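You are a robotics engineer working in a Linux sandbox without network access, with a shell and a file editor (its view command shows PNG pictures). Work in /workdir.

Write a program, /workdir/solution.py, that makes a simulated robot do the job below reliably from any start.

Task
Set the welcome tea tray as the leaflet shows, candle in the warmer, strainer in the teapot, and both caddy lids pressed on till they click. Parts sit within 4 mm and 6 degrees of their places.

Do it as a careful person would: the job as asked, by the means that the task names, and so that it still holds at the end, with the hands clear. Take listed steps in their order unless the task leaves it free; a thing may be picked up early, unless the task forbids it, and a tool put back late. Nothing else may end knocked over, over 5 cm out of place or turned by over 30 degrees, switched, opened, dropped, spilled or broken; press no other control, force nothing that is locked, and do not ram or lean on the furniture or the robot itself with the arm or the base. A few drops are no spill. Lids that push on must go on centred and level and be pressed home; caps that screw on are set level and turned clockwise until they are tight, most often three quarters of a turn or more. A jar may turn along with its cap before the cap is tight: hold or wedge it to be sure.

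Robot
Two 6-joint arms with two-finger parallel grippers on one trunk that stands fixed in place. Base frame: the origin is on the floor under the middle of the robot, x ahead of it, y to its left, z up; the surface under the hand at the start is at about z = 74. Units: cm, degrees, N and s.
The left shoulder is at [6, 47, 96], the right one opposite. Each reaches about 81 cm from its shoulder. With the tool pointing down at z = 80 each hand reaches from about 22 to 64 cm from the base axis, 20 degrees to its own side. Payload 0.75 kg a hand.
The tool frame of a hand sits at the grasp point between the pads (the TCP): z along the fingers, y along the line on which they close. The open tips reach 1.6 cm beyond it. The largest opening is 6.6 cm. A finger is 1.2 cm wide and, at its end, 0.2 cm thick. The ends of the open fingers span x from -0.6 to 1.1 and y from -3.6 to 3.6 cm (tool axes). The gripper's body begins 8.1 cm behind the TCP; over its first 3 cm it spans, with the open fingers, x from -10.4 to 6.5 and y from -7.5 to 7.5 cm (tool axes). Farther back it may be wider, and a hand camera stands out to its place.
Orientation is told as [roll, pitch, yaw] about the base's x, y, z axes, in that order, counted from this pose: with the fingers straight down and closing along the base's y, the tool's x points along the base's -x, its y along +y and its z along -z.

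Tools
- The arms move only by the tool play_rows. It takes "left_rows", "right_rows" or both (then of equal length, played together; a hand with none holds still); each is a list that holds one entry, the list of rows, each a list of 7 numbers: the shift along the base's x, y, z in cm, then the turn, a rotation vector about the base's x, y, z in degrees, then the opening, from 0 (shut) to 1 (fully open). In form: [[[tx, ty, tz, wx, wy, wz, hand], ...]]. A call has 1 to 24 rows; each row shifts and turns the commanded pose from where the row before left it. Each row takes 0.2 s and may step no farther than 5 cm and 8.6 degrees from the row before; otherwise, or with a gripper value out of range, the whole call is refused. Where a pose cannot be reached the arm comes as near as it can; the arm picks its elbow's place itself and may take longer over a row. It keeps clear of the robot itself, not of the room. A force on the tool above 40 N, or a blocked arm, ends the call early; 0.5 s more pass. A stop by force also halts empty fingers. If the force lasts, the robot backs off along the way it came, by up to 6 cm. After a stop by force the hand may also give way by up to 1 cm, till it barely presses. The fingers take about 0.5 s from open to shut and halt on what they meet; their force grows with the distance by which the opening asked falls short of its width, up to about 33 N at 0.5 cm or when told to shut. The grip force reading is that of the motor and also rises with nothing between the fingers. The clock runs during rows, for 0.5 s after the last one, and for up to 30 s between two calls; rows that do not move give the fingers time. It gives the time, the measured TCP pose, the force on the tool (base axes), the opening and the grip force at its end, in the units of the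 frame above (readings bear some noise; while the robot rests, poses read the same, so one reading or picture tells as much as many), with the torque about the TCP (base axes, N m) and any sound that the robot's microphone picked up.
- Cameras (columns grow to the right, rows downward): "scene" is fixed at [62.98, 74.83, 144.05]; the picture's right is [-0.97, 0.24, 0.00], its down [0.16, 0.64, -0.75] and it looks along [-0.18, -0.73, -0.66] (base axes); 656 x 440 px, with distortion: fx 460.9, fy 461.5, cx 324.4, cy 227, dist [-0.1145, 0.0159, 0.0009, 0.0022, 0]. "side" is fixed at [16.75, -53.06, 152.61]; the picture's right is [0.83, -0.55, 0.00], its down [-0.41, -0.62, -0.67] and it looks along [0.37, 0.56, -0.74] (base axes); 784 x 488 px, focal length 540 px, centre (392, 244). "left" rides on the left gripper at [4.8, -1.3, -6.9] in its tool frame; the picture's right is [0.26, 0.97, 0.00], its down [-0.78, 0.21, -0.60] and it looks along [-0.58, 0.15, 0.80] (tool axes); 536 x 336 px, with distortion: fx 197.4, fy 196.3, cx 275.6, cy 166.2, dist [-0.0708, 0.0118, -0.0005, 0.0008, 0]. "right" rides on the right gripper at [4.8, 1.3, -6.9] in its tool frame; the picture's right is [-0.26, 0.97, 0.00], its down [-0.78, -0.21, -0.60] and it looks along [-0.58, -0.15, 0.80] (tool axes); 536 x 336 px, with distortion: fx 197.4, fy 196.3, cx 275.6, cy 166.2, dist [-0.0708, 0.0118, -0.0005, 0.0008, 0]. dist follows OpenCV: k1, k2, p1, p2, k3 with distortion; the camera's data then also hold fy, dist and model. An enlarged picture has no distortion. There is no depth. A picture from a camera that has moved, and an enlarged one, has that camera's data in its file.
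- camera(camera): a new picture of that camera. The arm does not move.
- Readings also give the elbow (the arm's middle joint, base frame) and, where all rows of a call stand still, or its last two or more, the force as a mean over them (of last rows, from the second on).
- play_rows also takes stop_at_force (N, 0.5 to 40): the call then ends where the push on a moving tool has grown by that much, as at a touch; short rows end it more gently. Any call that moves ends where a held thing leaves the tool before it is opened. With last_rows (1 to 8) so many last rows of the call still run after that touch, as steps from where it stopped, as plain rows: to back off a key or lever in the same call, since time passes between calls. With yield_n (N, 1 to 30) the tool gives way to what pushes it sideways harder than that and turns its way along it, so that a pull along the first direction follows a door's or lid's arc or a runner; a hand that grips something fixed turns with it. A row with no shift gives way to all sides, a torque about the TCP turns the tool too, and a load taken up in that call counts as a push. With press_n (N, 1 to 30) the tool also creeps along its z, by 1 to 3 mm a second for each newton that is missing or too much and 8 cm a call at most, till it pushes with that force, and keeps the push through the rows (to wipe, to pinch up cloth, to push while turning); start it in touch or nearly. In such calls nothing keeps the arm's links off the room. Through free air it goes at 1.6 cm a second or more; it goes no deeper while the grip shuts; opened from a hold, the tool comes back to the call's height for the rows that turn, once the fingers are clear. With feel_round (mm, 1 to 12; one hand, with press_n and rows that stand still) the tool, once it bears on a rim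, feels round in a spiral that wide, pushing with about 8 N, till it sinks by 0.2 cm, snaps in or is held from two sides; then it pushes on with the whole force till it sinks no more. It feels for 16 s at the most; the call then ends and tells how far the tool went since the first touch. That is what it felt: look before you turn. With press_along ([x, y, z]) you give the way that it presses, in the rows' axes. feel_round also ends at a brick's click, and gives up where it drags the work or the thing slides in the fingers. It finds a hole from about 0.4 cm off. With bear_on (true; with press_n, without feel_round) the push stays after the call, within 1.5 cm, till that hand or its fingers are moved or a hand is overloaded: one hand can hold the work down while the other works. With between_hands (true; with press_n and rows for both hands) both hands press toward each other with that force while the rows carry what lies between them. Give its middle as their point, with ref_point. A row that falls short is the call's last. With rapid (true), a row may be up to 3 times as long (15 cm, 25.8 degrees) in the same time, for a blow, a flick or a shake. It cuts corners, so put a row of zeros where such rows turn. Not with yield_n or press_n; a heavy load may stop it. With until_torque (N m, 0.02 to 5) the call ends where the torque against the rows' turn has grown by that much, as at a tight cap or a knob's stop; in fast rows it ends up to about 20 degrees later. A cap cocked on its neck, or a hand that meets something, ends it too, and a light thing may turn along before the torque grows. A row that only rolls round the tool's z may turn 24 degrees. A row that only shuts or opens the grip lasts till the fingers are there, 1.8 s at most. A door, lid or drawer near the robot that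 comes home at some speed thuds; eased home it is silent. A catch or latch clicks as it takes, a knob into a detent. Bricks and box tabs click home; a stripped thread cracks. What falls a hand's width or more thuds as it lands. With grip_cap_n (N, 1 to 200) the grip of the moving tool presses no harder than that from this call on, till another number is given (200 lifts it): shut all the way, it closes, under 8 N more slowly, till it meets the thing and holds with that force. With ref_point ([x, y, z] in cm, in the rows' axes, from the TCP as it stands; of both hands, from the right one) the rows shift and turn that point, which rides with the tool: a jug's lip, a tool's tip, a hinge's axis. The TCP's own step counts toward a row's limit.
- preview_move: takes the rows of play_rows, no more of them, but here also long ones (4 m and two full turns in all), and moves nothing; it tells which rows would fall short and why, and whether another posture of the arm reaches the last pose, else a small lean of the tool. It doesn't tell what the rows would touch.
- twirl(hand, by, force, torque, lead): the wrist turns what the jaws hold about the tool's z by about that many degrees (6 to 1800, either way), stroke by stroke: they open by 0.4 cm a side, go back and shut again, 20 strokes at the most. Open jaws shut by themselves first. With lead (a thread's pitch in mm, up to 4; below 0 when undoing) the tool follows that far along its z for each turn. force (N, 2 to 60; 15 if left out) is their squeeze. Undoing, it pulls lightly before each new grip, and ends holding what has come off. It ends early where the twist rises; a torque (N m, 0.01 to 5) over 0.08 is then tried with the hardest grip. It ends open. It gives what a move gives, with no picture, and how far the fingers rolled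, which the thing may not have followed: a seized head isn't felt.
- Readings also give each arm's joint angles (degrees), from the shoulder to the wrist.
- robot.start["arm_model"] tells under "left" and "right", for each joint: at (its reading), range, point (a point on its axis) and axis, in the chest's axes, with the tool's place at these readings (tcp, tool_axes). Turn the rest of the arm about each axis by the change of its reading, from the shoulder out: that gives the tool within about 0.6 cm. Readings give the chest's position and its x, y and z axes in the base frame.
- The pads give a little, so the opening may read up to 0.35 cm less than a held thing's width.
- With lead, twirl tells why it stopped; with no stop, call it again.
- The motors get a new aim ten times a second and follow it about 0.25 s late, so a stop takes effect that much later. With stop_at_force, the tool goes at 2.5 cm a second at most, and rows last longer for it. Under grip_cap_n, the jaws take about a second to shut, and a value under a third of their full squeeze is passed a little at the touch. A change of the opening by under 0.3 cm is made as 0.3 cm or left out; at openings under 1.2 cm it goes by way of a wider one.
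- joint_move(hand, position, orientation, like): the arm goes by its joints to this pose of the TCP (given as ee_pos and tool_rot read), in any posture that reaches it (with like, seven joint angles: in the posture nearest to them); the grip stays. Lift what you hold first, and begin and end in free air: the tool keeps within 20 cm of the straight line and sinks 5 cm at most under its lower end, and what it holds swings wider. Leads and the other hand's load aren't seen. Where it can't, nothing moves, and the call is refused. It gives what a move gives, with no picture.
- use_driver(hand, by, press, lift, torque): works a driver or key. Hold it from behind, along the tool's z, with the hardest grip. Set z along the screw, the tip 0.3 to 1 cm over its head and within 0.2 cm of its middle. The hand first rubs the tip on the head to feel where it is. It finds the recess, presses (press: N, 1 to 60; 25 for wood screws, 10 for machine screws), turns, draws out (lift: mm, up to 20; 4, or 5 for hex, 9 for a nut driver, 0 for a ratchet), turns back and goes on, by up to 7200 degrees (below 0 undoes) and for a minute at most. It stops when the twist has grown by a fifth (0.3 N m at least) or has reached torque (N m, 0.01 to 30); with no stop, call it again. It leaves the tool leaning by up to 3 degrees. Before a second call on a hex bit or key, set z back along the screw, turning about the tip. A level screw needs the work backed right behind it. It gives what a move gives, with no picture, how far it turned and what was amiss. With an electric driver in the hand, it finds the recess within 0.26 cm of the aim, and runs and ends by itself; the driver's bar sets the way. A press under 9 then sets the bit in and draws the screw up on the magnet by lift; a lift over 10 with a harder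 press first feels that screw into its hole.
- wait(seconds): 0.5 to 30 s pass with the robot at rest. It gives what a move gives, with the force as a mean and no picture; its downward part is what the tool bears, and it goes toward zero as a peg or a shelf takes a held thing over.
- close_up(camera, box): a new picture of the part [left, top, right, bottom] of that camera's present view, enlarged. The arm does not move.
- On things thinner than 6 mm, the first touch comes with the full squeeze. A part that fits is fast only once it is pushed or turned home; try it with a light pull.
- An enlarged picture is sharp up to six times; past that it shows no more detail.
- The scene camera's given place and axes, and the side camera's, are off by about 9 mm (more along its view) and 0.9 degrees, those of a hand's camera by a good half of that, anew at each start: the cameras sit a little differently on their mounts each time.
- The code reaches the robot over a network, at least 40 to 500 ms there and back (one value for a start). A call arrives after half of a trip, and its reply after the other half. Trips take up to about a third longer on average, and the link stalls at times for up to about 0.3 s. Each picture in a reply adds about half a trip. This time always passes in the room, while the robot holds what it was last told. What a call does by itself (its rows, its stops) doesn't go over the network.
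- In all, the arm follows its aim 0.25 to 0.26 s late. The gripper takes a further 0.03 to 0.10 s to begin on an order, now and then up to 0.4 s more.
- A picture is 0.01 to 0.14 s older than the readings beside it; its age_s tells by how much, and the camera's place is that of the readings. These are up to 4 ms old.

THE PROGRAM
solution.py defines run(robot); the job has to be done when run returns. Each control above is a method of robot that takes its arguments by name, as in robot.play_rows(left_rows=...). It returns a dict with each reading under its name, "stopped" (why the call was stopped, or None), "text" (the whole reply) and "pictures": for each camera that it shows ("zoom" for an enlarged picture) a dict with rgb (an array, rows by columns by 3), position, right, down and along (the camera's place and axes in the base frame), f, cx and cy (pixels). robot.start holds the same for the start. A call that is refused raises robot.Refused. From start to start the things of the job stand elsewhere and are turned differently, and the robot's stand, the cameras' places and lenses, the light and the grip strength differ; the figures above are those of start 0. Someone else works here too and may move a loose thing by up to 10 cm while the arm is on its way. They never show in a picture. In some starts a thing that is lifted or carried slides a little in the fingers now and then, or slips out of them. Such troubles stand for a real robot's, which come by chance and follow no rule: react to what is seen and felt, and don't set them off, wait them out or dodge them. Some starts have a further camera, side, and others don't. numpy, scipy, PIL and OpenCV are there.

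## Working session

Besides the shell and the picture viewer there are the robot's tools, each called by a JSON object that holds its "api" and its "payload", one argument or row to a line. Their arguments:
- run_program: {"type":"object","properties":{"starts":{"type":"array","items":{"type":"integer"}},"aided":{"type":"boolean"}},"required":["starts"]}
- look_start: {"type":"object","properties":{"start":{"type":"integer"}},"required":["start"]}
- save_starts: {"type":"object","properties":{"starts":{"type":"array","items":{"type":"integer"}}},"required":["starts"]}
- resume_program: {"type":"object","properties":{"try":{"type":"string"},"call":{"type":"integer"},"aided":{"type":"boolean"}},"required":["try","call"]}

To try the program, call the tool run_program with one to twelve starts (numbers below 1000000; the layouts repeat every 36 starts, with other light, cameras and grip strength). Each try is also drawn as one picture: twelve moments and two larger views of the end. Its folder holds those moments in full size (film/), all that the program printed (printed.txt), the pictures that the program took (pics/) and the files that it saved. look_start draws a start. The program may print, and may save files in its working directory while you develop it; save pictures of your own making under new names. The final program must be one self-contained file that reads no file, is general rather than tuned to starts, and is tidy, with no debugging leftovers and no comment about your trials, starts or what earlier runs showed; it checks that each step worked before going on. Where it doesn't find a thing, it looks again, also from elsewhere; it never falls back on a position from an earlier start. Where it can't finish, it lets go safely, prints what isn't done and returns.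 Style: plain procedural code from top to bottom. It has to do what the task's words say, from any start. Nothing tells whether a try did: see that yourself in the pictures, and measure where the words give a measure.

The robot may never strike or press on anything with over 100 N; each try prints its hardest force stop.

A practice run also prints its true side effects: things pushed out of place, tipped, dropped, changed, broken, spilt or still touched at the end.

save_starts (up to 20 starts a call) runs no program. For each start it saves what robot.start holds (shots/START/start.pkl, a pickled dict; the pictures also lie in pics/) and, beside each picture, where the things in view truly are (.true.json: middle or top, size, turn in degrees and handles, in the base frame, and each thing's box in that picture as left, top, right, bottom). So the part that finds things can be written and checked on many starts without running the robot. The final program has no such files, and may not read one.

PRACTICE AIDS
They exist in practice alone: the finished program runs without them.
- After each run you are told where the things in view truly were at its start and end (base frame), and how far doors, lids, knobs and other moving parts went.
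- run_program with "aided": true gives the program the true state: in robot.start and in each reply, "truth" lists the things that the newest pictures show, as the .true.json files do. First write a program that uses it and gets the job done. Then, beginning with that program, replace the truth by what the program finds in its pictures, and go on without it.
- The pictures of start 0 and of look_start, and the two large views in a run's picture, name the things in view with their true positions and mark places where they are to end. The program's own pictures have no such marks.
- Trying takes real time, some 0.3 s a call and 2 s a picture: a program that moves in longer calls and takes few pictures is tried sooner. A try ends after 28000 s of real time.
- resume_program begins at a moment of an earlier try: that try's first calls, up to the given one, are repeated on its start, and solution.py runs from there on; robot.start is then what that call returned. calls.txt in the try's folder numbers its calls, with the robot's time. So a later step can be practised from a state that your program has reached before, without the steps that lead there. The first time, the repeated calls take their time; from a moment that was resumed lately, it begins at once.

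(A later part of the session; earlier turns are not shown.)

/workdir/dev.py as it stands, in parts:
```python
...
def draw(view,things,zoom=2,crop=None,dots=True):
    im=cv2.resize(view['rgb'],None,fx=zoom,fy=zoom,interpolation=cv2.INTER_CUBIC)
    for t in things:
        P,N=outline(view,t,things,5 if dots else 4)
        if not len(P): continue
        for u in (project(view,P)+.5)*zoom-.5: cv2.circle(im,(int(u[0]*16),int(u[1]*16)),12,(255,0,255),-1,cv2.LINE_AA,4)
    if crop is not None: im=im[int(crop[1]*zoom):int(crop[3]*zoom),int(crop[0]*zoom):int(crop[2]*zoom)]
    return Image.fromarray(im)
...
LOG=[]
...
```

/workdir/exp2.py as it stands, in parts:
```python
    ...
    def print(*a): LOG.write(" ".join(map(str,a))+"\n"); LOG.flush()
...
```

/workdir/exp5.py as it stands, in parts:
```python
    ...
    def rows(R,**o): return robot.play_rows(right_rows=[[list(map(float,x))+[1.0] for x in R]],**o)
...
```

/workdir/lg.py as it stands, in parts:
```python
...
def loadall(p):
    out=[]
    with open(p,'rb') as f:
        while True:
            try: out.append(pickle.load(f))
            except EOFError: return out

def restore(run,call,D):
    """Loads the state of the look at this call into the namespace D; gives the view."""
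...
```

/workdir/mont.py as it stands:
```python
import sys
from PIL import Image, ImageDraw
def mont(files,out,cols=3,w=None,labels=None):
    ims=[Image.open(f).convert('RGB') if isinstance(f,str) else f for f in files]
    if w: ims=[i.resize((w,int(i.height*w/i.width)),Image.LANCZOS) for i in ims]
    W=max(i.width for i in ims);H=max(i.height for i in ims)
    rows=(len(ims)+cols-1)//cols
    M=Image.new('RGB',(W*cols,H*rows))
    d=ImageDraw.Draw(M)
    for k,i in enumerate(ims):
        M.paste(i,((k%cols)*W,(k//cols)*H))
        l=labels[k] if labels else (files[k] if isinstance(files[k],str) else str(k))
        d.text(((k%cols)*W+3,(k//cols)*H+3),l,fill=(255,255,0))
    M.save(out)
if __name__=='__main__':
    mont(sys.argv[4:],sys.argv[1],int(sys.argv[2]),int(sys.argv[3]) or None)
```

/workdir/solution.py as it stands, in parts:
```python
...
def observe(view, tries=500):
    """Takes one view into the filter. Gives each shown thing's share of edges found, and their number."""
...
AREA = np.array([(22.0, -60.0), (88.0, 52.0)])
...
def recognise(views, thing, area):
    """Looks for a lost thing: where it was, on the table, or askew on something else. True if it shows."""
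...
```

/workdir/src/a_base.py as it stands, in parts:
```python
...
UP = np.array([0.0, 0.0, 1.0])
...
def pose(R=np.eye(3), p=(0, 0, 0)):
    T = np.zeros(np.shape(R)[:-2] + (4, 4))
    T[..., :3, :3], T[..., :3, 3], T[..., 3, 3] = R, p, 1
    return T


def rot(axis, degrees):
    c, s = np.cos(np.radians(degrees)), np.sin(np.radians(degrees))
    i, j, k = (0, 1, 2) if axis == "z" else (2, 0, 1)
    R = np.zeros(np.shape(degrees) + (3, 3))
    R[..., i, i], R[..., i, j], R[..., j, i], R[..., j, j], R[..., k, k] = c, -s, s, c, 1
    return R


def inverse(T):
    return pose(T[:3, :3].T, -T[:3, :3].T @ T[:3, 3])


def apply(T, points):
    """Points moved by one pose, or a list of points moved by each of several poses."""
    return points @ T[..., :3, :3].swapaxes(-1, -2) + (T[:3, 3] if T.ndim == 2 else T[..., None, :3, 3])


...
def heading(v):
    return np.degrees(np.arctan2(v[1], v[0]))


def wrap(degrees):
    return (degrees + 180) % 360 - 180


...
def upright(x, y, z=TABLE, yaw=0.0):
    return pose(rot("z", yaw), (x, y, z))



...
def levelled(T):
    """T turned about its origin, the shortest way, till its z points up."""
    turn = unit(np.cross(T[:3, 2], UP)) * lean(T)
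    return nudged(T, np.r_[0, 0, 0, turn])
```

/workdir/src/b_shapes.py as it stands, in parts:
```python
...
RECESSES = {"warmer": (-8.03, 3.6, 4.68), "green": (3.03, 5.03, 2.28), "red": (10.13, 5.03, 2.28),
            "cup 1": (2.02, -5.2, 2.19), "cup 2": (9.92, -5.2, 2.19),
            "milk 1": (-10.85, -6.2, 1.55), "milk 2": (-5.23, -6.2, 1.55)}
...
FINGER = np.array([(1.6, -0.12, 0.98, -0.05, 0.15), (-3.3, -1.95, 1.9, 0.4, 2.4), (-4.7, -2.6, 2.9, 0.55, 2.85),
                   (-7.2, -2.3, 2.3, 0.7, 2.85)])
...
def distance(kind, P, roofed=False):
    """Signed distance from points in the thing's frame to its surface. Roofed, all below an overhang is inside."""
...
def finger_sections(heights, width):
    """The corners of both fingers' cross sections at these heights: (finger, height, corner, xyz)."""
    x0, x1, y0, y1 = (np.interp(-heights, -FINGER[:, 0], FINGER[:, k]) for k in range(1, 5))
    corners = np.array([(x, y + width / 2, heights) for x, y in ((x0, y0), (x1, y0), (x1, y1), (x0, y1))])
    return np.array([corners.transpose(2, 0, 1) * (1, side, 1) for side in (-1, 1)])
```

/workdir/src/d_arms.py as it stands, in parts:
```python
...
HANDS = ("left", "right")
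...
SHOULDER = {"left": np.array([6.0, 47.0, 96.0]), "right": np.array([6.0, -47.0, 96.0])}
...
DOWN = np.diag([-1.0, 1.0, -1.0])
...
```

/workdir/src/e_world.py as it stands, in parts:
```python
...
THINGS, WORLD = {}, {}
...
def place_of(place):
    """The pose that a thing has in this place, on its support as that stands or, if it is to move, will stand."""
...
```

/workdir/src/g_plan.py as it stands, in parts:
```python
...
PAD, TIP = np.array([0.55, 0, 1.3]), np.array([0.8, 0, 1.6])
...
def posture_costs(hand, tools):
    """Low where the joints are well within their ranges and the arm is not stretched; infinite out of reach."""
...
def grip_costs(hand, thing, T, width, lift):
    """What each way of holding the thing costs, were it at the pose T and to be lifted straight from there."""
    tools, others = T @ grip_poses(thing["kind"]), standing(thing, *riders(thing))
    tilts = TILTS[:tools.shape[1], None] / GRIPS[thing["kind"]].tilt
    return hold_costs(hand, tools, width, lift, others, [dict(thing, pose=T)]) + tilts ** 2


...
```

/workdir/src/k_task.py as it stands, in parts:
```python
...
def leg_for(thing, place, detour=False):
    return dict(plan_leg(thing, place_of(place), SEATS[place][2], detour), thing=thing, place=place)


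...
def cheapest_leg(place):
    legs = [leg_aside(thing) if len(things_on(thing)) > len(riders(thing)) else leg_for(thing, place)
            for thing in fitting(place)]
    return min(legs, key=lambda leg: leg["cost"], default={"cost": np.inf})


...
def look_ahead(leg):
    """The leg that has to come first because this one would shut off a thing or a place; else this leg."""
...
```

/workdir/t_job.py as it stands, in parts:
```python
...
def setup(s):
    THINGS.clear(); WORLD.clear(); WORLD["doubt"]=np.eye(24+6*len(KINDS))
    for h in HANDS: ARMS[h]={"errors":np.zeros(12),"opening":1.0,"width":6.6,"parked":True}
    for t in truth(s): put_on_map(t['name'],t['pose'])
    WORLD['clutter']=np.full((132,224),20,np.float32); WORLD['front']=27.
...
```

View /tmp/o.png

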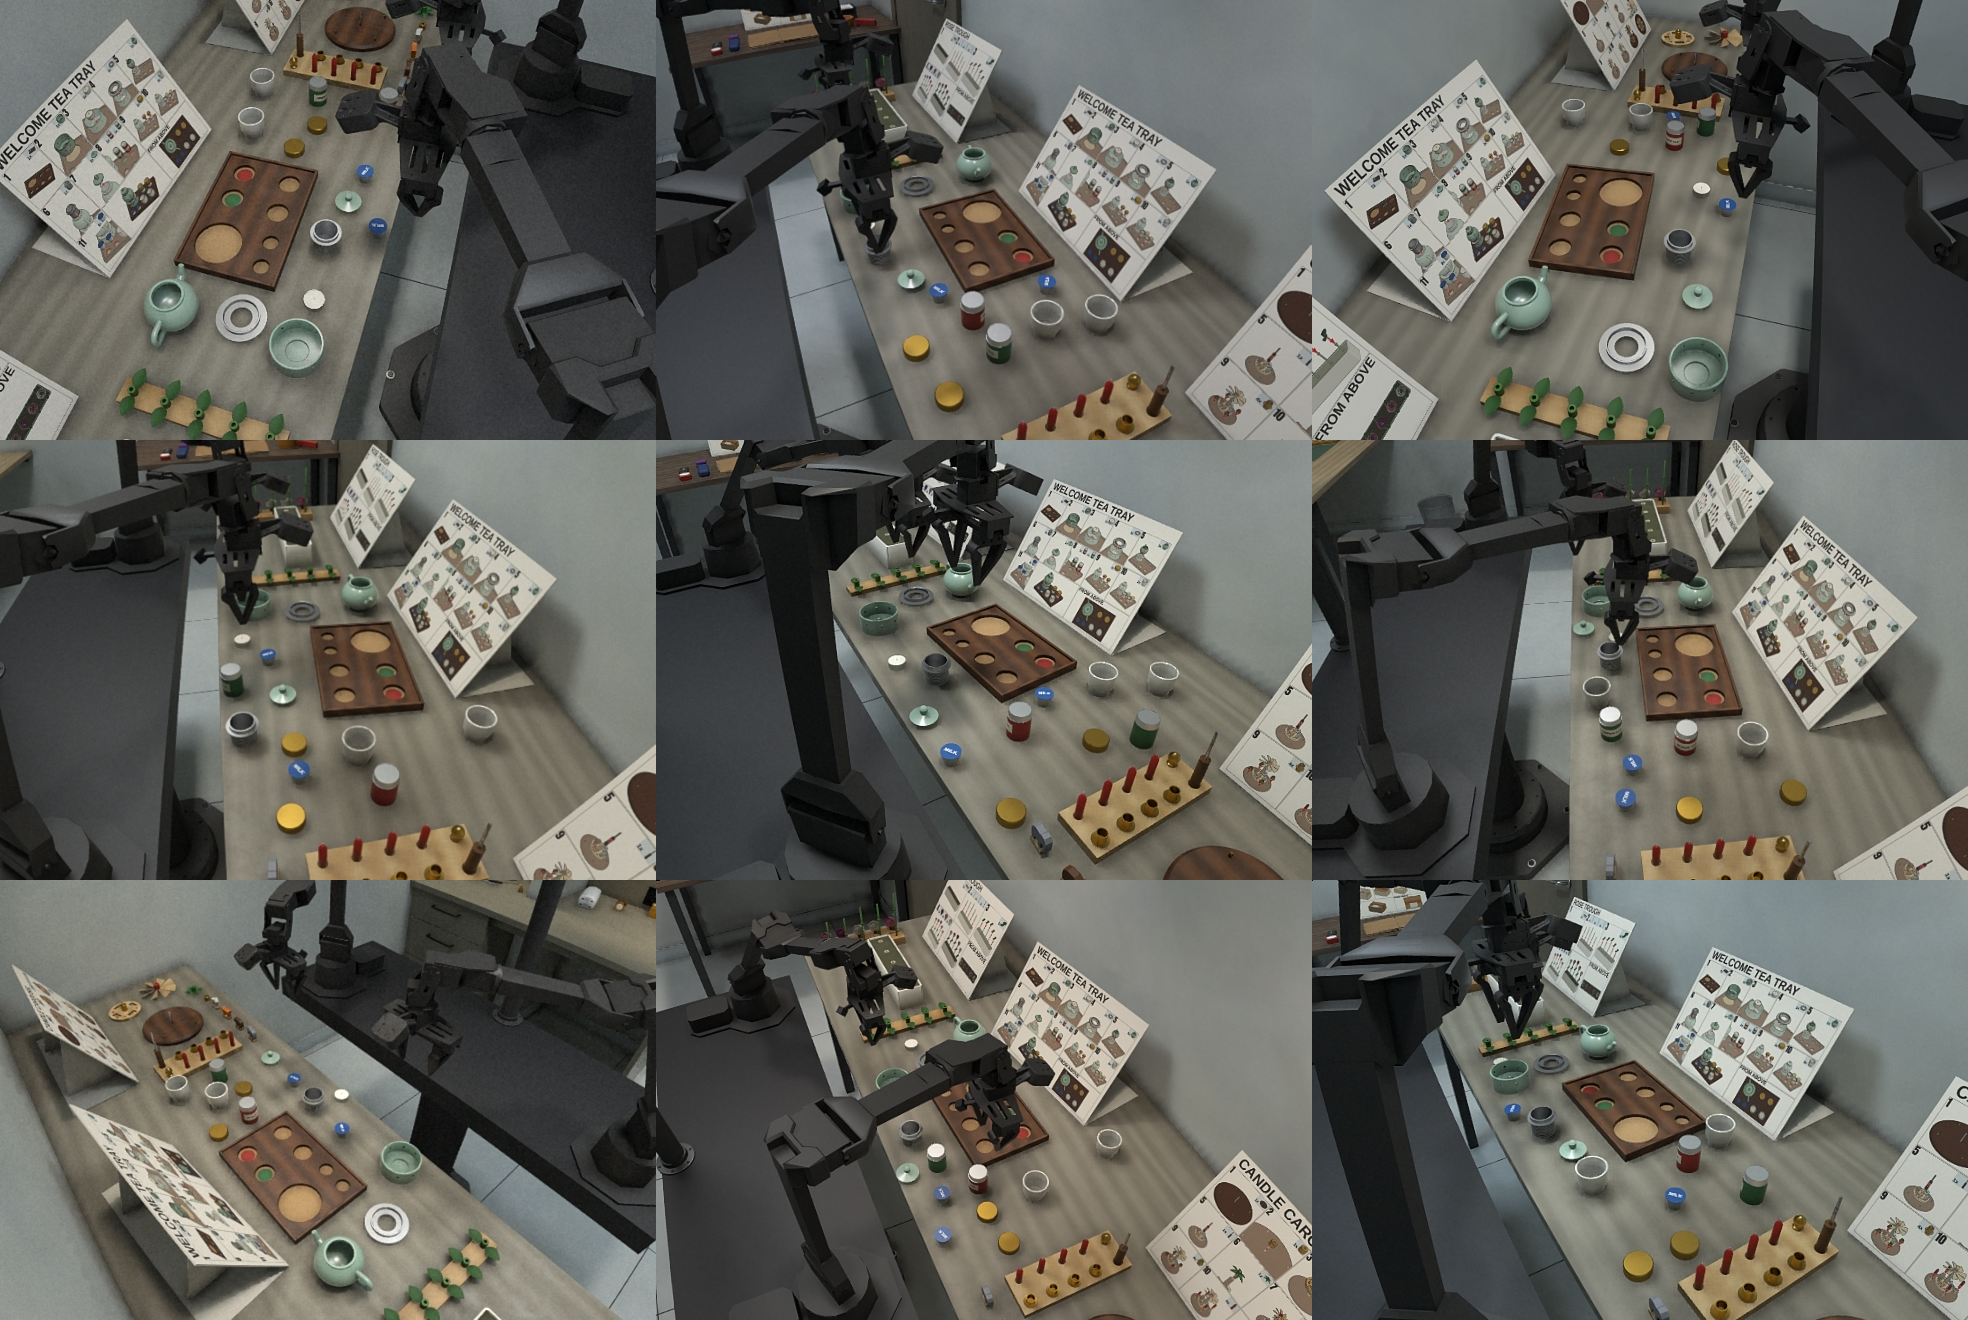

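```bash
cd /workdir; export OMP_NUM_THREADS=1 OPENBLAS_NUM_THREADS=1; cat > /tmp/a.py <<'E'
import sys; sys.path.insert(0,'/workdir')
import dev; from dev import *
from t_job import setup
setup(0)
# max tilt inside the warmer
W={'kind':'warmer','pose':upright(0,0,0)}
for h in (0.8,1.0,1.15):
  for w in (3.78,4.1,4.48):
    out=[]
    for tilt in (18,21,24,27,30,33,36):
        R=rot('y',-tilt)@DOWN
        height=h+R[2]@(PAD-(FINGER[0,2],0,FINGER[0,0]))
        T=pose(R,(height+0.4)*UP-R@PAD)
        C=finger_sections(np.linspace(1.6,-7,40),w); P=np.concatenate([C,(C+np.roll(C,1,2))/2],2).reshape(-1,3)
        out.append(distance('warmer',apply(T,P[apply(T,P)[:,2]>2]),True).min())
    print(h,w,np.array(out))
for s in range(36):
    setup(s); p=place_of('warmer'); res=[]
    for hand in HANDS:
        az=heading(p[:3,3]-SHOULDER[hand]); t=np.arange(0,50,1.)
        R=rot('z',az)@rot('y',-t)@DOWN
        tools=pose(R,p[:3,3]+UP*1.4-R@PAD)
        c=posture_costs(hand,tools); res.append((t[np.argmax(np.isfinite(c))] if np.isfinite(c).any() else 99,t[np.argmax(c<4)] if (c<4).any() else 99))
    print(s,THINGS['tray']['pose'][:2,3],'%.0f'%heading(THINGS['tray']['pose'][:,0]),min(res),end=' | ' if s%3<2 else '\n')
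E
python3 /tmp/a.py
```

```text
0.8 3.78 [ 0.17  0.04 -0.08 -0.2  -0.16 -0.2  -0.24]
0.8 4.1 [ 0.04 -0.08 -0.16 -0.2  -0.2  -0.16 -0.2 ]
0.8 4.48 [-0.08 -0.16 -0.16 -0.24 -0.2  -0.2  -0.2 ]
1.0 3.78 [ 0.26  0.14  0.06 -0.08 -0.16 -0.2  -0.24]
1.0 4.1 [ 0.17  0.08 -0.08 -0.16 -0.2  -0.16 -0.2 ]
1.0 4.48 [-0.04 -0.11 -0.16 -0.24 -0.2  -0.16 -0.2 ]
1.15 3.78 [ 0.34  0.23  0.14 -0.04 -0.12 -0.2  -0.24]
1.15 4.1 [ 0.23  0.13  0.04 -0.04 -0.12 -0.16 -0.2 ]
1.15 4.48 [ 0.12  0.04 -0.12 -0.2  -0.2  -0.16 -0.2 ]
0 [55.1  6.9] -85 (np.float64(5.0), np.float64(5.0)) | 1 [50.8  6. ] -90 (np.float64(0.0), np.float64(0.0)) | 2 [52.5  2. ] -95 (np.float64(10.0), np.float64(11.0))
3 [53.4  1.9] -82 (np.float64(7.0), np.float64(7.0)) | 4 [51.2 -1.4] -90 (np.float64(11.0), np.float64(11.0)) | 5 [55.6 13. ] -87 (np.float64(0.0), np.float64(0.0))
6 [54.8  5.7] -98 (np.float64(11.0), np.float64(11.0)) | 7 [50.7  1.1] -86 (np.float64(4.0), np.float64(4.0)) | 8 [54.1  1.6] -87 (np.float64(11.0), np.float64(11.0))
9 [53.3 12.9] -87 (np.float64(0.0), np.float64(0.0)) | 10 [50.8 11. ] -90 (np.float64(0.0), np.float64(0.0)) | 11 [58.3  2.2] -89 (np.float64(21.0), np.float64(21.0))
12 [48.6 -9.5] -91 (np.float64(16.0), np.float64(16.0)) | 13 [52.2  1.7] -93 (np.float64(9.0), np.float64(10.0)) | 14 [48.7  2.4] -92 (np.float64(0.0), np.float64(0.0))
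15 [54.5  3. ] -91 (np.float64(12.0), np.float64(12.0)) | 16 [49.   0.9] -88 (np.float64(2.0), np.float64(2.0)) | 17 [54.3  2.5] -88 (np.float64(11.0), np.float64(11.0))
18 [60.1  6.8] -91 (np.float64(20.0), np.float64(20.0)) | 19 [61.2 -4.2] 96 (np.float64(10.0), np.float64(10.0)) | 20 [51.   0.8] -98 (np.float64(10.0), np.float64(11.0))
21 [56.1  2.9] -91 (np.float64(16.0), np.float64(16.0)) | 22 [56.5 -0.1] -95 (np.float64(23.0), np.float64(24.0)) | 23 [54.6  3.2] -90 (np.float64(11.0), np.float64(11.0))
24 [54.   1.7] -90 (np.float64(12.0), np.float64(12.0)) | 25 [52.8 -4.8] -85 (np.float64(19.0), np.float64(19.0)) | 26 [50.7  0.9] -87 (np.float64(5.0), np.float64(5.0))
27 [53.2 -3.1] -86 (np.float64(17.0), np.float64(17.0)) | 28 [56.5 -8.7] -91 (np.float64(37.0), np.float64(37.0)) | 29 [54.9  4.6] -84 (np.float64(7.0), np.float64(7.0))
30 [57.6 -2.7] -89 (np.float64(28.0), np.float64(28.0)) | 31 [51.2  2.6] -94 (np.float64(6.0), np.float64(6.0)) | 32 [52.4 -9.8] -87 (np.float64(23.0), np.float64(23.0))
33 [50.8 -4. ] -90 (np.float64(15.0), np.float64(15.0)) | 34 [51.1  1.3] -87 (np.float64(5.0), np.float64(5.0)) | 35 [54.2  0.3] 91 (np.float64(1.0), np.float64(1.0))
```

```bash
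cd /workdir; export OMP_NUM_THREADS=1 OPENBLAS_NUM_THREADS=1; (python3 t_job.py $(seq 0 17) > o1.txt &  python3 t_job.py $(seq 18 35) > o2.txt; wait); cat o1.txt o2.txt | cut -c1-330; ls runs/013_start1; cat runs/013_start1/printed.txt | head
```

```text
0 3s worst 6 lid~:R12/5 milk1~:R6/5 milk2~:R6/5  
1 4s worst 6 milk2~:R6/5  
2 3s worst 7   
3 3s worst 4   
4 3s worst 4   
5 4s worst 9 [first milk 2 2.4 -> inf] milk2~:L42/9 [first place red 1.6 -> 2.4] cap1~:R18/9  
6 4s worst 5 milk2~:R6/5 milk1~:R12/5  
7 3s worst 4   
8 3s worst 5   
9 3s worst 5   
10 4s worst 8 [first red 1.8 -> inf] red~:L36/8 milk2~:R6/5  
11 2s worst 7 [first place candle 1.8 -> inf] teapot~:L12/7  
12 4s worst 11 candle~:L0/11 teapot~:L42/10  
13 3s worst 6   
14 4s worst 6   
15 3s worst 5 milk1~:R12/5  
16 3s worst 4   
17 3s worst 7 teapot~:L24/7  
18 3s worst 8 [first place candle 1.8 -> inf] teapot~:L24/8 [first place green 2.2 -> inf] green~:R6/8 [first place green 2.2 -> inf] [first place cap 1 2.3 -> inf] milk1~:R30/7  
19 3s worst 13 warmer~:L0/5 ring~:L6/6 [first place cup 1 5.5 -> inf] [first place milk 2 10.7 -> inf] milk1:R48/13 teapot~:L30/7 [first place milk 1 3.7 -> inf] cup2~:R12/8  
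20 3s worst 7   
21 3s worst 7 lid~:R6/6  
22 3s worst 7 [first place candle 1.8 -> inf] teapot~:L12/7 milk2~:R0/6  
23 3s worst 6 milk2~:R24/6  
24 3s worst 6   
25 3s worst 7 [first place candle 1.8 -> inf]  
26 3s worst 6   
27 3s worst 7   
28 2s worst 9 [first place candle 1.7 -> inf] teapot~:L24/9  
29 3s worst 5 milk1~:R6/5  
30 3s worst 8 [first place candle 1.7 -> inf] candle~:R6/7 [first place candle 1.7 -> inf] teapot~:L18/8 lid~:R0/6  
31 4s worst 8 candle~:R0/8 milk2~:R0/5  
32 3s worst 8 [first place candle 1.8 -> inf] teapot~:L18/8  
33 3s worst 14 candle~:R36/14 teapot~:L18/7  
34 3s worst 4   
35 3s worst 7 candle~:L6/7 [first place milk 2 2.6 -> inf] cup2~:R24/6  
calls.txt
film
film.png
log.txt
moves.pkl
pics
printed.txt
snaps.pkl
solution.py
the right arm was stopped: stopped in row 7 (right hand): the force on the tool passed its limit at 40 N (the readings are from after the stop); the commanded pose is now the measured one
```

```bash
cd /workdir; export OMP_NUM_THREADS=1 OPENBLAS_NUM_THREADS=1; grep -l "left the tool" runs/*/log.txt; grep -h "left the tool" runs/*/log.txt | grep '>>' | cut -c1-420; cat > /tmp/a.py <<'E'
import sys; sys.path.insert(0,'/workdir')
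from lg import *
np.set_printoptions(precision=2,suppress=True,linewidth=220)
for run,h,a,b in (('014_start85','right',216,220),('014_start75','left',100,400)):
  M=loadall(f'/workdir/runs/{run}/moves.pkl')
  if run.endswith('75'):
    c=[m['call'] for m in M if m['r']['stopped']][0]; a,b=c-2,c+2; h=[k for k in ('left','right') if k+'_rows' in [m for m in M if m['call']==c][0]['k']][0]
  for m in M:
    if a<=m['call']<=b:
        r=m['r']; rows=m['k'].get(h+'_rows')
        print(m['call'],m['name'],r['t'],len(rows[0]) if rows else '',np.array(r[h+'_ee_pos']),np.array(r[h+'_tool_rot']),r[h+'_width'],r[h+'_grip_force'],r.get('heard'), 'STOP' if r['stopped'] else '')
        if r['stopped']: print(np.cumsum(np.array(rows[0])[:,:3],0).T)
E
python3 /tmp/a.py; grep -A14 "left the tool" runs/014_start75/log.txt | grep -v '>>' | cut -c1-150 | head -20;  grep -h "in hand" runs/014*/log.txt | awk '{gsub(/[\[\]]/," "); if (($5*$5+$6*$6+$7*$7)>0.2) print}' | head -30
```

```text
runs/013_start4/log.txt
runs/014_start75/log.txt
runs/014_start85/log.txt
76|      >> stopped in row 5 (left hand): the held thing left the tool; the commanded pose is now the measured one ['stopped in row 5 (left hand): the held thing left the tool; the commanded pose is now the measured one']
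162|      >> stopped in row 6 (left hand): the held thing left the tool; the commanded pose is now the measured one ['stopped in row 6 (left hand): the held thing left the tool; the commanded pose is now the measured one']
218|      >> stopped in row 8 (right hand): the held thing left the tool; the commanded pose is now the measured one ['heard: thud', 'stopped in row 8 (right hand): the held thing left the tool; the commanded pose is now the measured one']
216 play_rows 376.2 2 [ 71.92 -26.28  80.13] [ -1.1 -32.   20.4] 5.68 18.7 None 
217 play_rows 378.0 5 [ 71.84 -26.33  81.53] [ -1.  -31.5  20.3] 5.68 19.3 None 
218 play_rows 381.0 19 [ 64.6  -16.53  91.34] [ -0.9 -32.   30.3] 1.8 0.1 thud STOP
[[ -0.04  -0.12  -0.26  -0.48  -1.86  -3.7   -5.84  -8.22 -10.83 -13.63 -16.6  -19.72 -22.96 -26.24 -26.28 -26.26 -26.25 -26.25 -26.25]
 [ -0.01  -0.05  -0.11  -0.21   2.35   5.17   7.84  10.29  12.5   14.46  16.14  17.53  18.61  19.38  19.36  19.4   19.43  19.44  19.44]
 [  0.3    2.     4.74   7.21   8.17   8.52   8.6    8.64   8.62   8.56   8.44   8.27   8.04   7.73   4.31   1.69   0.19  -0.51  -0.72]]
219 wait 382.3  [ 64.62 -16.56  91.35] [ -1.  -32.   30.4] 0.0 25.7 None 
220 play_rows 384.4 7 [ 64.59 -16.69  95.32] [ -1.2 -31.8  30.3] 6.56 0.1 None 
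161 play_rows 241.9 2 [31.49  6.08 79.98] [ -0.1 -17.4 -88.5] 4.73 19.0 None 
162 play_rows 244.2 6 [31.58  5.99 82.11] [  0.1 -17.6 -88.7] 1.79 0.1 None STOP
[[ 0.06  0.19  0.23  0.22  0.22  0.21]
 [-0.08 -0.28 -0.31 -0.29 -0.28 -0.27]
 [ 0.29  1.03  2.19  2.87  3.19  3.28]]
163 wait 245.3  [31.62  6.07 82.08] [  0.3 -17.3 -88.9] 0.0 6.8 None 
164 play_rows 247.3 7 [31.61  6.33 85.76] [  0.3 -16.6 -89.1] 6.24 0.0 None 
162|TROUBLE the left arm was stopped in row 6 (left hand): the held thing left the tool; the commanded pose is now the measured one
164|find strainer left [31.79  6.58 74.00]
168|   recognise level 0.65 [31.97  7.66 74.00] False
168|   recognise askew 0.70 [32.14  7.61 74.00] lean 2
168|   recognise level 0.66 [31.96  7.67 74.00] False
168|   recognise askew 0.71 [31.89  7.76 74.18] lean 1
168|   recognise askew 0.72 [31.75  7.77 74.42] lean 1
168|strainer -> strainer left cost 2.7 tilt 18 spot False
170|   locate 0.80 [ 0.00  0.00  0.01  0.00 -0.01  0.00]
173|   locate 0.77 [-0.00 -0.00 -0.00  0.03 -0.00 -0.00]
174|   grip miss [ 0.02  0.04 -0.07] width 4.73
175|  set down strainer strainer [56.21 10.17 82.49]
177|   in hand 0.83 [ 0.10 -0.03  0.00  0.43  0.64 -0.19]
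179|   in hand 0.83 [ 0.00 -0.00 -0.01  0.00 -0.00 -0.00]
184|   lower from [ 0.26 -0.09  5.00] to 3.10 left [ 0.17 -0.06  3.14]
89|   in hand 0.72  -0.45  0.03  0.21  1.05 -0.82  2.64 
215|   in hand 0.78   0.39  0.03 -0.47 -0.29  8.05  0.45 
39|   in hand 0.76  -0.50 -0.04  0.05  0.49 -0.03  3.07 
198|   in hand 0.75  -0.45 -0.01  0.23  0.31 -4.89 -0.05 
114|   in hand 0.72  -0.56  0.06  0.11 -0.87 -1.36 -2.69 
39|   in hand 0.84  -0.59 -0.00 -0.02 -0.03  0.10  3.67 
329|   in hand 0.66   0.39 -0.04 -0.30  0.38  5.66 -0.13 
62|   in hand 0.68  -0.33  0.40 -0.51 -6.99 -0.16  3.56 
94|   in hand 0.73  -0.52  0.03  0.24  0.73 -0.57  3.29 
126|   in hand 0.69  -0.41 -0.12  0.42  0.65 -0.05 -0.42 
202|   in hand 0.84   0.25 -0.00 -0.44  0.12  4.44 -0.90 
245|   in hand 0.85  -0.32 -0.02 -0.35 -0.32 -0.35  0.20 
45|   in hand 0.82  -0.28  0.13  0.85 -1.16 -1.07 -2.44 
```

```bash
cd /workdir; export OMP_NUM_THREADS=1 OPENBLAS_NUM_THREADS=1; cat > /tmp/a.py <<'E'
import sys; sys.path.insert(0,'/workdir')
import dev; from lg import *
from dev import *
v=restore('014_start97',38,vars(dev))
T=dev.THINGS
print({n:t['pose'][:2,3] for n,t in T.items()})
c=T['candle']
for h in HANDS:
    print(h,grip_costs(h,c,levelled(c['pose']),5.2,2.0).min(),grip_costs(h,c,place_of('candle'),4.48,0.9).min(), grip_costs(h,c,levelled(c['pose']),4.4,2.0).min())
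print(leg_for(c,'candle')['cost'])
leg=cheapest_leg('warmer'); print(leg['cost'],leg['spot'] is None)
print(look_ahead(leg)['place'],LOG)
v=restore('014_start97',36,vars(dev))
draw(v,list(dev.THINGS.values()),2).save('/tmp/o.png')
E
python3 /tmp/a.py
```

```text
{'tray': array([53.27, -4.11]), 'candle': array([38.39, -0.36]), 'cap 1': array([ 53.77, -37.06]), 'ring': array([46.62, 26.39]), 'cap 2': array([ 31.97, -42.63]), 'cup 1': array([ 64.2 , -25.96]), 'lid': array([ 29.36, -16.52]), 'cup 2': array([ 75.22, -31.9 ]), 'milk 1': array([ 51.84, -23.51]), 'teapot': array([58.58, 23.38]), 'warmer': array([33.65, 18.4 ]), 'milk 2': array([ 29.01, -28.28]), 'strainer': array([36.66, -6.87]), 'green': array([ 61.71, -40.73]), 'red': array([ 42.85, -28.12])}
left 0.9828605028789206 1.7639634504995312 0.9656255763154077
right 0.9077151242378277 inf 0.9077151242377725
2.8715988960426806
2.6157099645506894 True
candle ['[first place candle 1.8 -> inf]']
```

```bash
cd /workdir; export OMP_NUM_THREADS=1 OPENBLAS_NUM_THREADS=1; diff runs/014_start97/solution.py solution.py | head; cat > /tmp/a.py <<'E'
import sys; sys.path.insert(0,'/workdir')
import dev; from lg import *
from dev import *
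v=restore('014_start97',36,vars(dev))
T=dev.THINGS; c=T['candle']
area=np.clip(c['pose'][:2,3] + [(-16, -16), (16, 16)], *AREA)
print(recognise([v],c,area)); observe(v); print(LOG); LOG.clear()
print({k:c[k] for k in c if k!='pose'})
for h in HANDS:
    print(h,grip_costs(h,c,levelled(c['pose']),5.2,2.0).min(),grip_costs(h,c,place_of('candle'),4.48,0.9).min(), grip_costs(h,c,levelled(c['pose']),4.4,2.0).min())
print(leg_for(c,'candle')['cost'])
leg=cheapest_leg('warmer'); print(leg['cost'],leg['spot'] is None)
print(look_ahead(leg)['place'],LOG)
E
python3 /tmp/a.py
```

```text
True
['[recognise level 0.11 [30.48  1.37 74.  ] False]', '[recognise askew 0.18 [29.61  1.23 73.78] lean 1]', '[recognise level 0.73 [38.38 -0.36 74.  ] False]', '[recognise askew 0.73 [38.46 -0.42 73.84] lean 1]', '[recognise askew 0.69 [37.97 -0.22 74.64] lean 3]']
{'name': 'candle', 'kind': 'candle', 'seat': None, 'clicked': False, 'lost': False, 'held': False, 'askew': False}
left 0.9760390484862806 1.7662472318275282 0.9571199901441585
right 0.9072371327244751 inf 0.9072371327243803
2.835615318051457
2.4916297340611715 True
warmer []
```

```bash
cd /workdir; export OMP_NUM_THREADS=1 OPENBLAS_NUM_THREADS=1; cat > ends.py <<'E'
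# true offsets of the parts from their places in the tray's frame, from the last truth seen of each
import sys,glob; sys.path.insert(0,'/workdir')
from lg import *
from dev import *
for run in sorted(sum([glob.glob(f'runs/{r}_*') for r in sys.argv[1:]],[])):
    S=loadall(run+'/snaps.pkl'); last={}
    for s in S[-3:]:
        by={}
        for t in s['truth'] or []: by.setdefault(t['name'],[]).append(t)
        for k,v in by.items():
            if len(v)>=len(last.get(k,[])): last[k]=v
    if 'welcome tea tray' not in last: print(run,'no truth'); continue
    tr=last['welcome tea tray'][0]; T=upright(*tr['centre'][:2],74,tr['yaw']); out=[]
    things=S[-1]['things']; Te=things['tray']['pose']; T=upright(*tr['centre'][:2],74,np.clip(heading(Te[:,0]),tr['yaw']-.5,tr['yaw']+.5))
    for n,k in (('teapot warmer','warmer'),('warmer candle','candle'),('steel warmer ring','ring'),('green teapot','teapot'),('tea strainer','strainer'),('teapot lid','lid')):
        if n not in last: continue
        t=last[n][0]; p=np.array(t['centre'])
        if k=='teapot': p=p-0.5*rot('z',t['yaw'])[:,0]
        d=apply(inverse(T),p)[:2]-RECESSES['warmer'][:2]; e=apply(inverse(Te),things[k]['pose'][:3,3])[:2]-RECESSES['warmer'][:2]
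        out.append('%s %+.2f %+.2f (%+.2f %+.2f)'%(k[:3],*d,*e)+(' yaw %+.0f'%wrap(t['yaw']-tr['yaw']+60) if k=='teapot' else ''))
    print(run[5:],' '.join(out))
E
python3 ends.py 014; grep -h LOST runs/014*/log.txt; grep -h "teapot 0" runs/014*/log.txt
```

```text
014_start102 war +0.19 +0.14 (+0.11 +0.01) can +0.09 +0.14 (-0.01 -0.07) rin +0.09 +0.14 (+0.04 +0.01) tea +0.04 +0.17 (-0.13 +0.10) yaw +0 str -0.11 +0.04 (-0.20 +0.09) lid -0.21 +0.04 (-0.25 +0.01)
014_start72 war +0.09 +0.03 (+0.16 -0.01) can +0.10 +0.13 (+0.17 -0.01) rin +0.20 +0.13 (+0.24 +0.03) tea +0.21 +0.13 (+0.25 +0.21) yaw +1 str +0.30 +0.12 (+0.35 +0.11) lid +0.30 +0.12 (+0.36 +0.10)
014_start75 war +0.02 -0.03 (-0.05 +0.01) can -0.07 -0.02 (-0.09 +0.08) rin +0.04 +0.07 (-0.00 +0.09) tea +0.14 +0.15 (+0.02 +0.24) yaw +1 str +0.18 +0.35 (+0.04 +0.44) lid +0.06 +0.26 (-0.02 +0.41)
014_start78 war +0.04 +0.01 (+0.08 +0.01) can +0.03 +0.11 (+0.12 +0.02) rin +0.05 -0.09 (+0.10 -0.12) tea +0.07 -0.13 (+0.12 -0.05) yaw +0 str +0.12 +0.12 (+0.20 +0.02) lid +0.22 +0.13 (+0.30 +0.10)
014_start80 war +0.02 +0.15 (+0.08 +0.05) can +0.12 +0.14 (+0.09 +0.13) rin +0.03 +0.25 (+0.14 +0.18) tea +0.16 +0.26 (+0.11 +0.34) yaw +0 str +0.23 +0.23 (+0.12 +0.20) lid +0.23 +0.23 (+0.26 +0.35)
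014_start81 war +0.19 +0.06 (+0.18 +0.01) can +0.18 -0.04 (+0.25 -0.09) rin +0.19 +0.06 (+0.18 +0.01) tea +0.22 +0.08 (+0.21 +0.14) yaw +0 str +0.29 +0.05 (+0.27 +0.06) lid +0.29 +0.05 (+0.27 +0.10)
014_start83 war +0.16 +0.10 (+0.11 -0.03) can +0.16 +0.10 (+0.15 -0.07) rin +0.16 +0.10 (+0.15 -0.00) tea +0.20 +0.22 (+0.15 +0.20) yaw +0 str +0.27 +0.29 (+0.23 +0.06) lid +0.17 +0.30 (+0.24 +0.17)
014_start85 war +0.04 +0.12 (+0.05 +0.10) can -0.06 +0.22 (-0.00 +0.08) rin -18.92 -9.40 (-18.85 -9.47) tea -16.63 +5.43 (-16.60 +5.32) yaw -117 str -1.82 -21.59 (-1.66 -21.61) lid +16.07 -21.03 (+16.22 -21.00)
014_start86 war +0.13 +0.09 (+0.12 -0.02) can +0.13 +0.09 (+0.14 -0.01) rin +0.13 +0.19 (+0.18 +0.04) tea +0.19 +0.14 (+0.19 +0.16) yaw +0 str +0.13 +0.19 (+0.12 +0.11) lid +0.03 +0.19 (+0.08 +0.10)
014_start90 war +0.03 -0.01 (-0.09 -0.20) can +0.03 -0.01 (-0.01 -0.27) rin +0.14 -0.11 (+0.02 -0.31) tea -17.45 -4.91 (-17.90 -5.23) yaw -124 str +5.23 -26.48 (+5.19 -26.70) lid +14.62 -22.33 (+14.59 -22.53)
014_start92 war +0.03 -0.14 (-0.07 -0.20) can +0.02 -0.04 (-0.08 -0.15) rin +0.12 -0.03 (+0.06 -0.07) tea +0.24 -0.04 (+0.08 +0.03) yaw -1 str +0.33 -0.10 (+0.18 -0.00) lid +0.22 -0.01 (+0.10 +0.03)
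014_start97 war +0.12 +0.02 (+0.07 -0.07) can +2.83 -17.99 (+2.93 -18.12) rin -22.91 -7.16 (-22.97 -7.54) tea -18.77 +4.32 (-18.94 +4.09) yaw -124 str +9.04 -20.36 (+9.27 -20.44) lid +17.86 -28.47 (+18.19 -28.59)
344|   LOST cup 1 0.08 149
81|   LOST ring 0.11 410
32|   LOST candle 0.12 95
466|   teapot 0.52 [ 0.05  0.14 -0.00 -0.02 -0.09  0.15]
566|   teapot 0.61 [ 0.20  0.02  0.04  0.30 -0.18  1.66]
402|   teapot 0.70 [0.15 0.01 0.05 0.15 0.03 1.81]
455|   teapot 0.69 [ 0.05 -0.01  0.02  0.10 -0.20  0.33]
395|   teapot 0.60 [0.16 0.01 0.00 0.16 0.07 0.77]
373|   teapot 0.66 [ 0.14 -0.03  0.03  0.04 -0.12  0.72]
443|   teapot 0.64 [ 0.23 -0.02  0.00  0.15 -0.23  1.45]
402|   teapot 0.60 [ 0.14  0.01 -0.00  0.17 -0.06  0.22]
387|   teapot 0.66 [ 0.10 -0.06  0.01  0.06  0.02  0.24]
```

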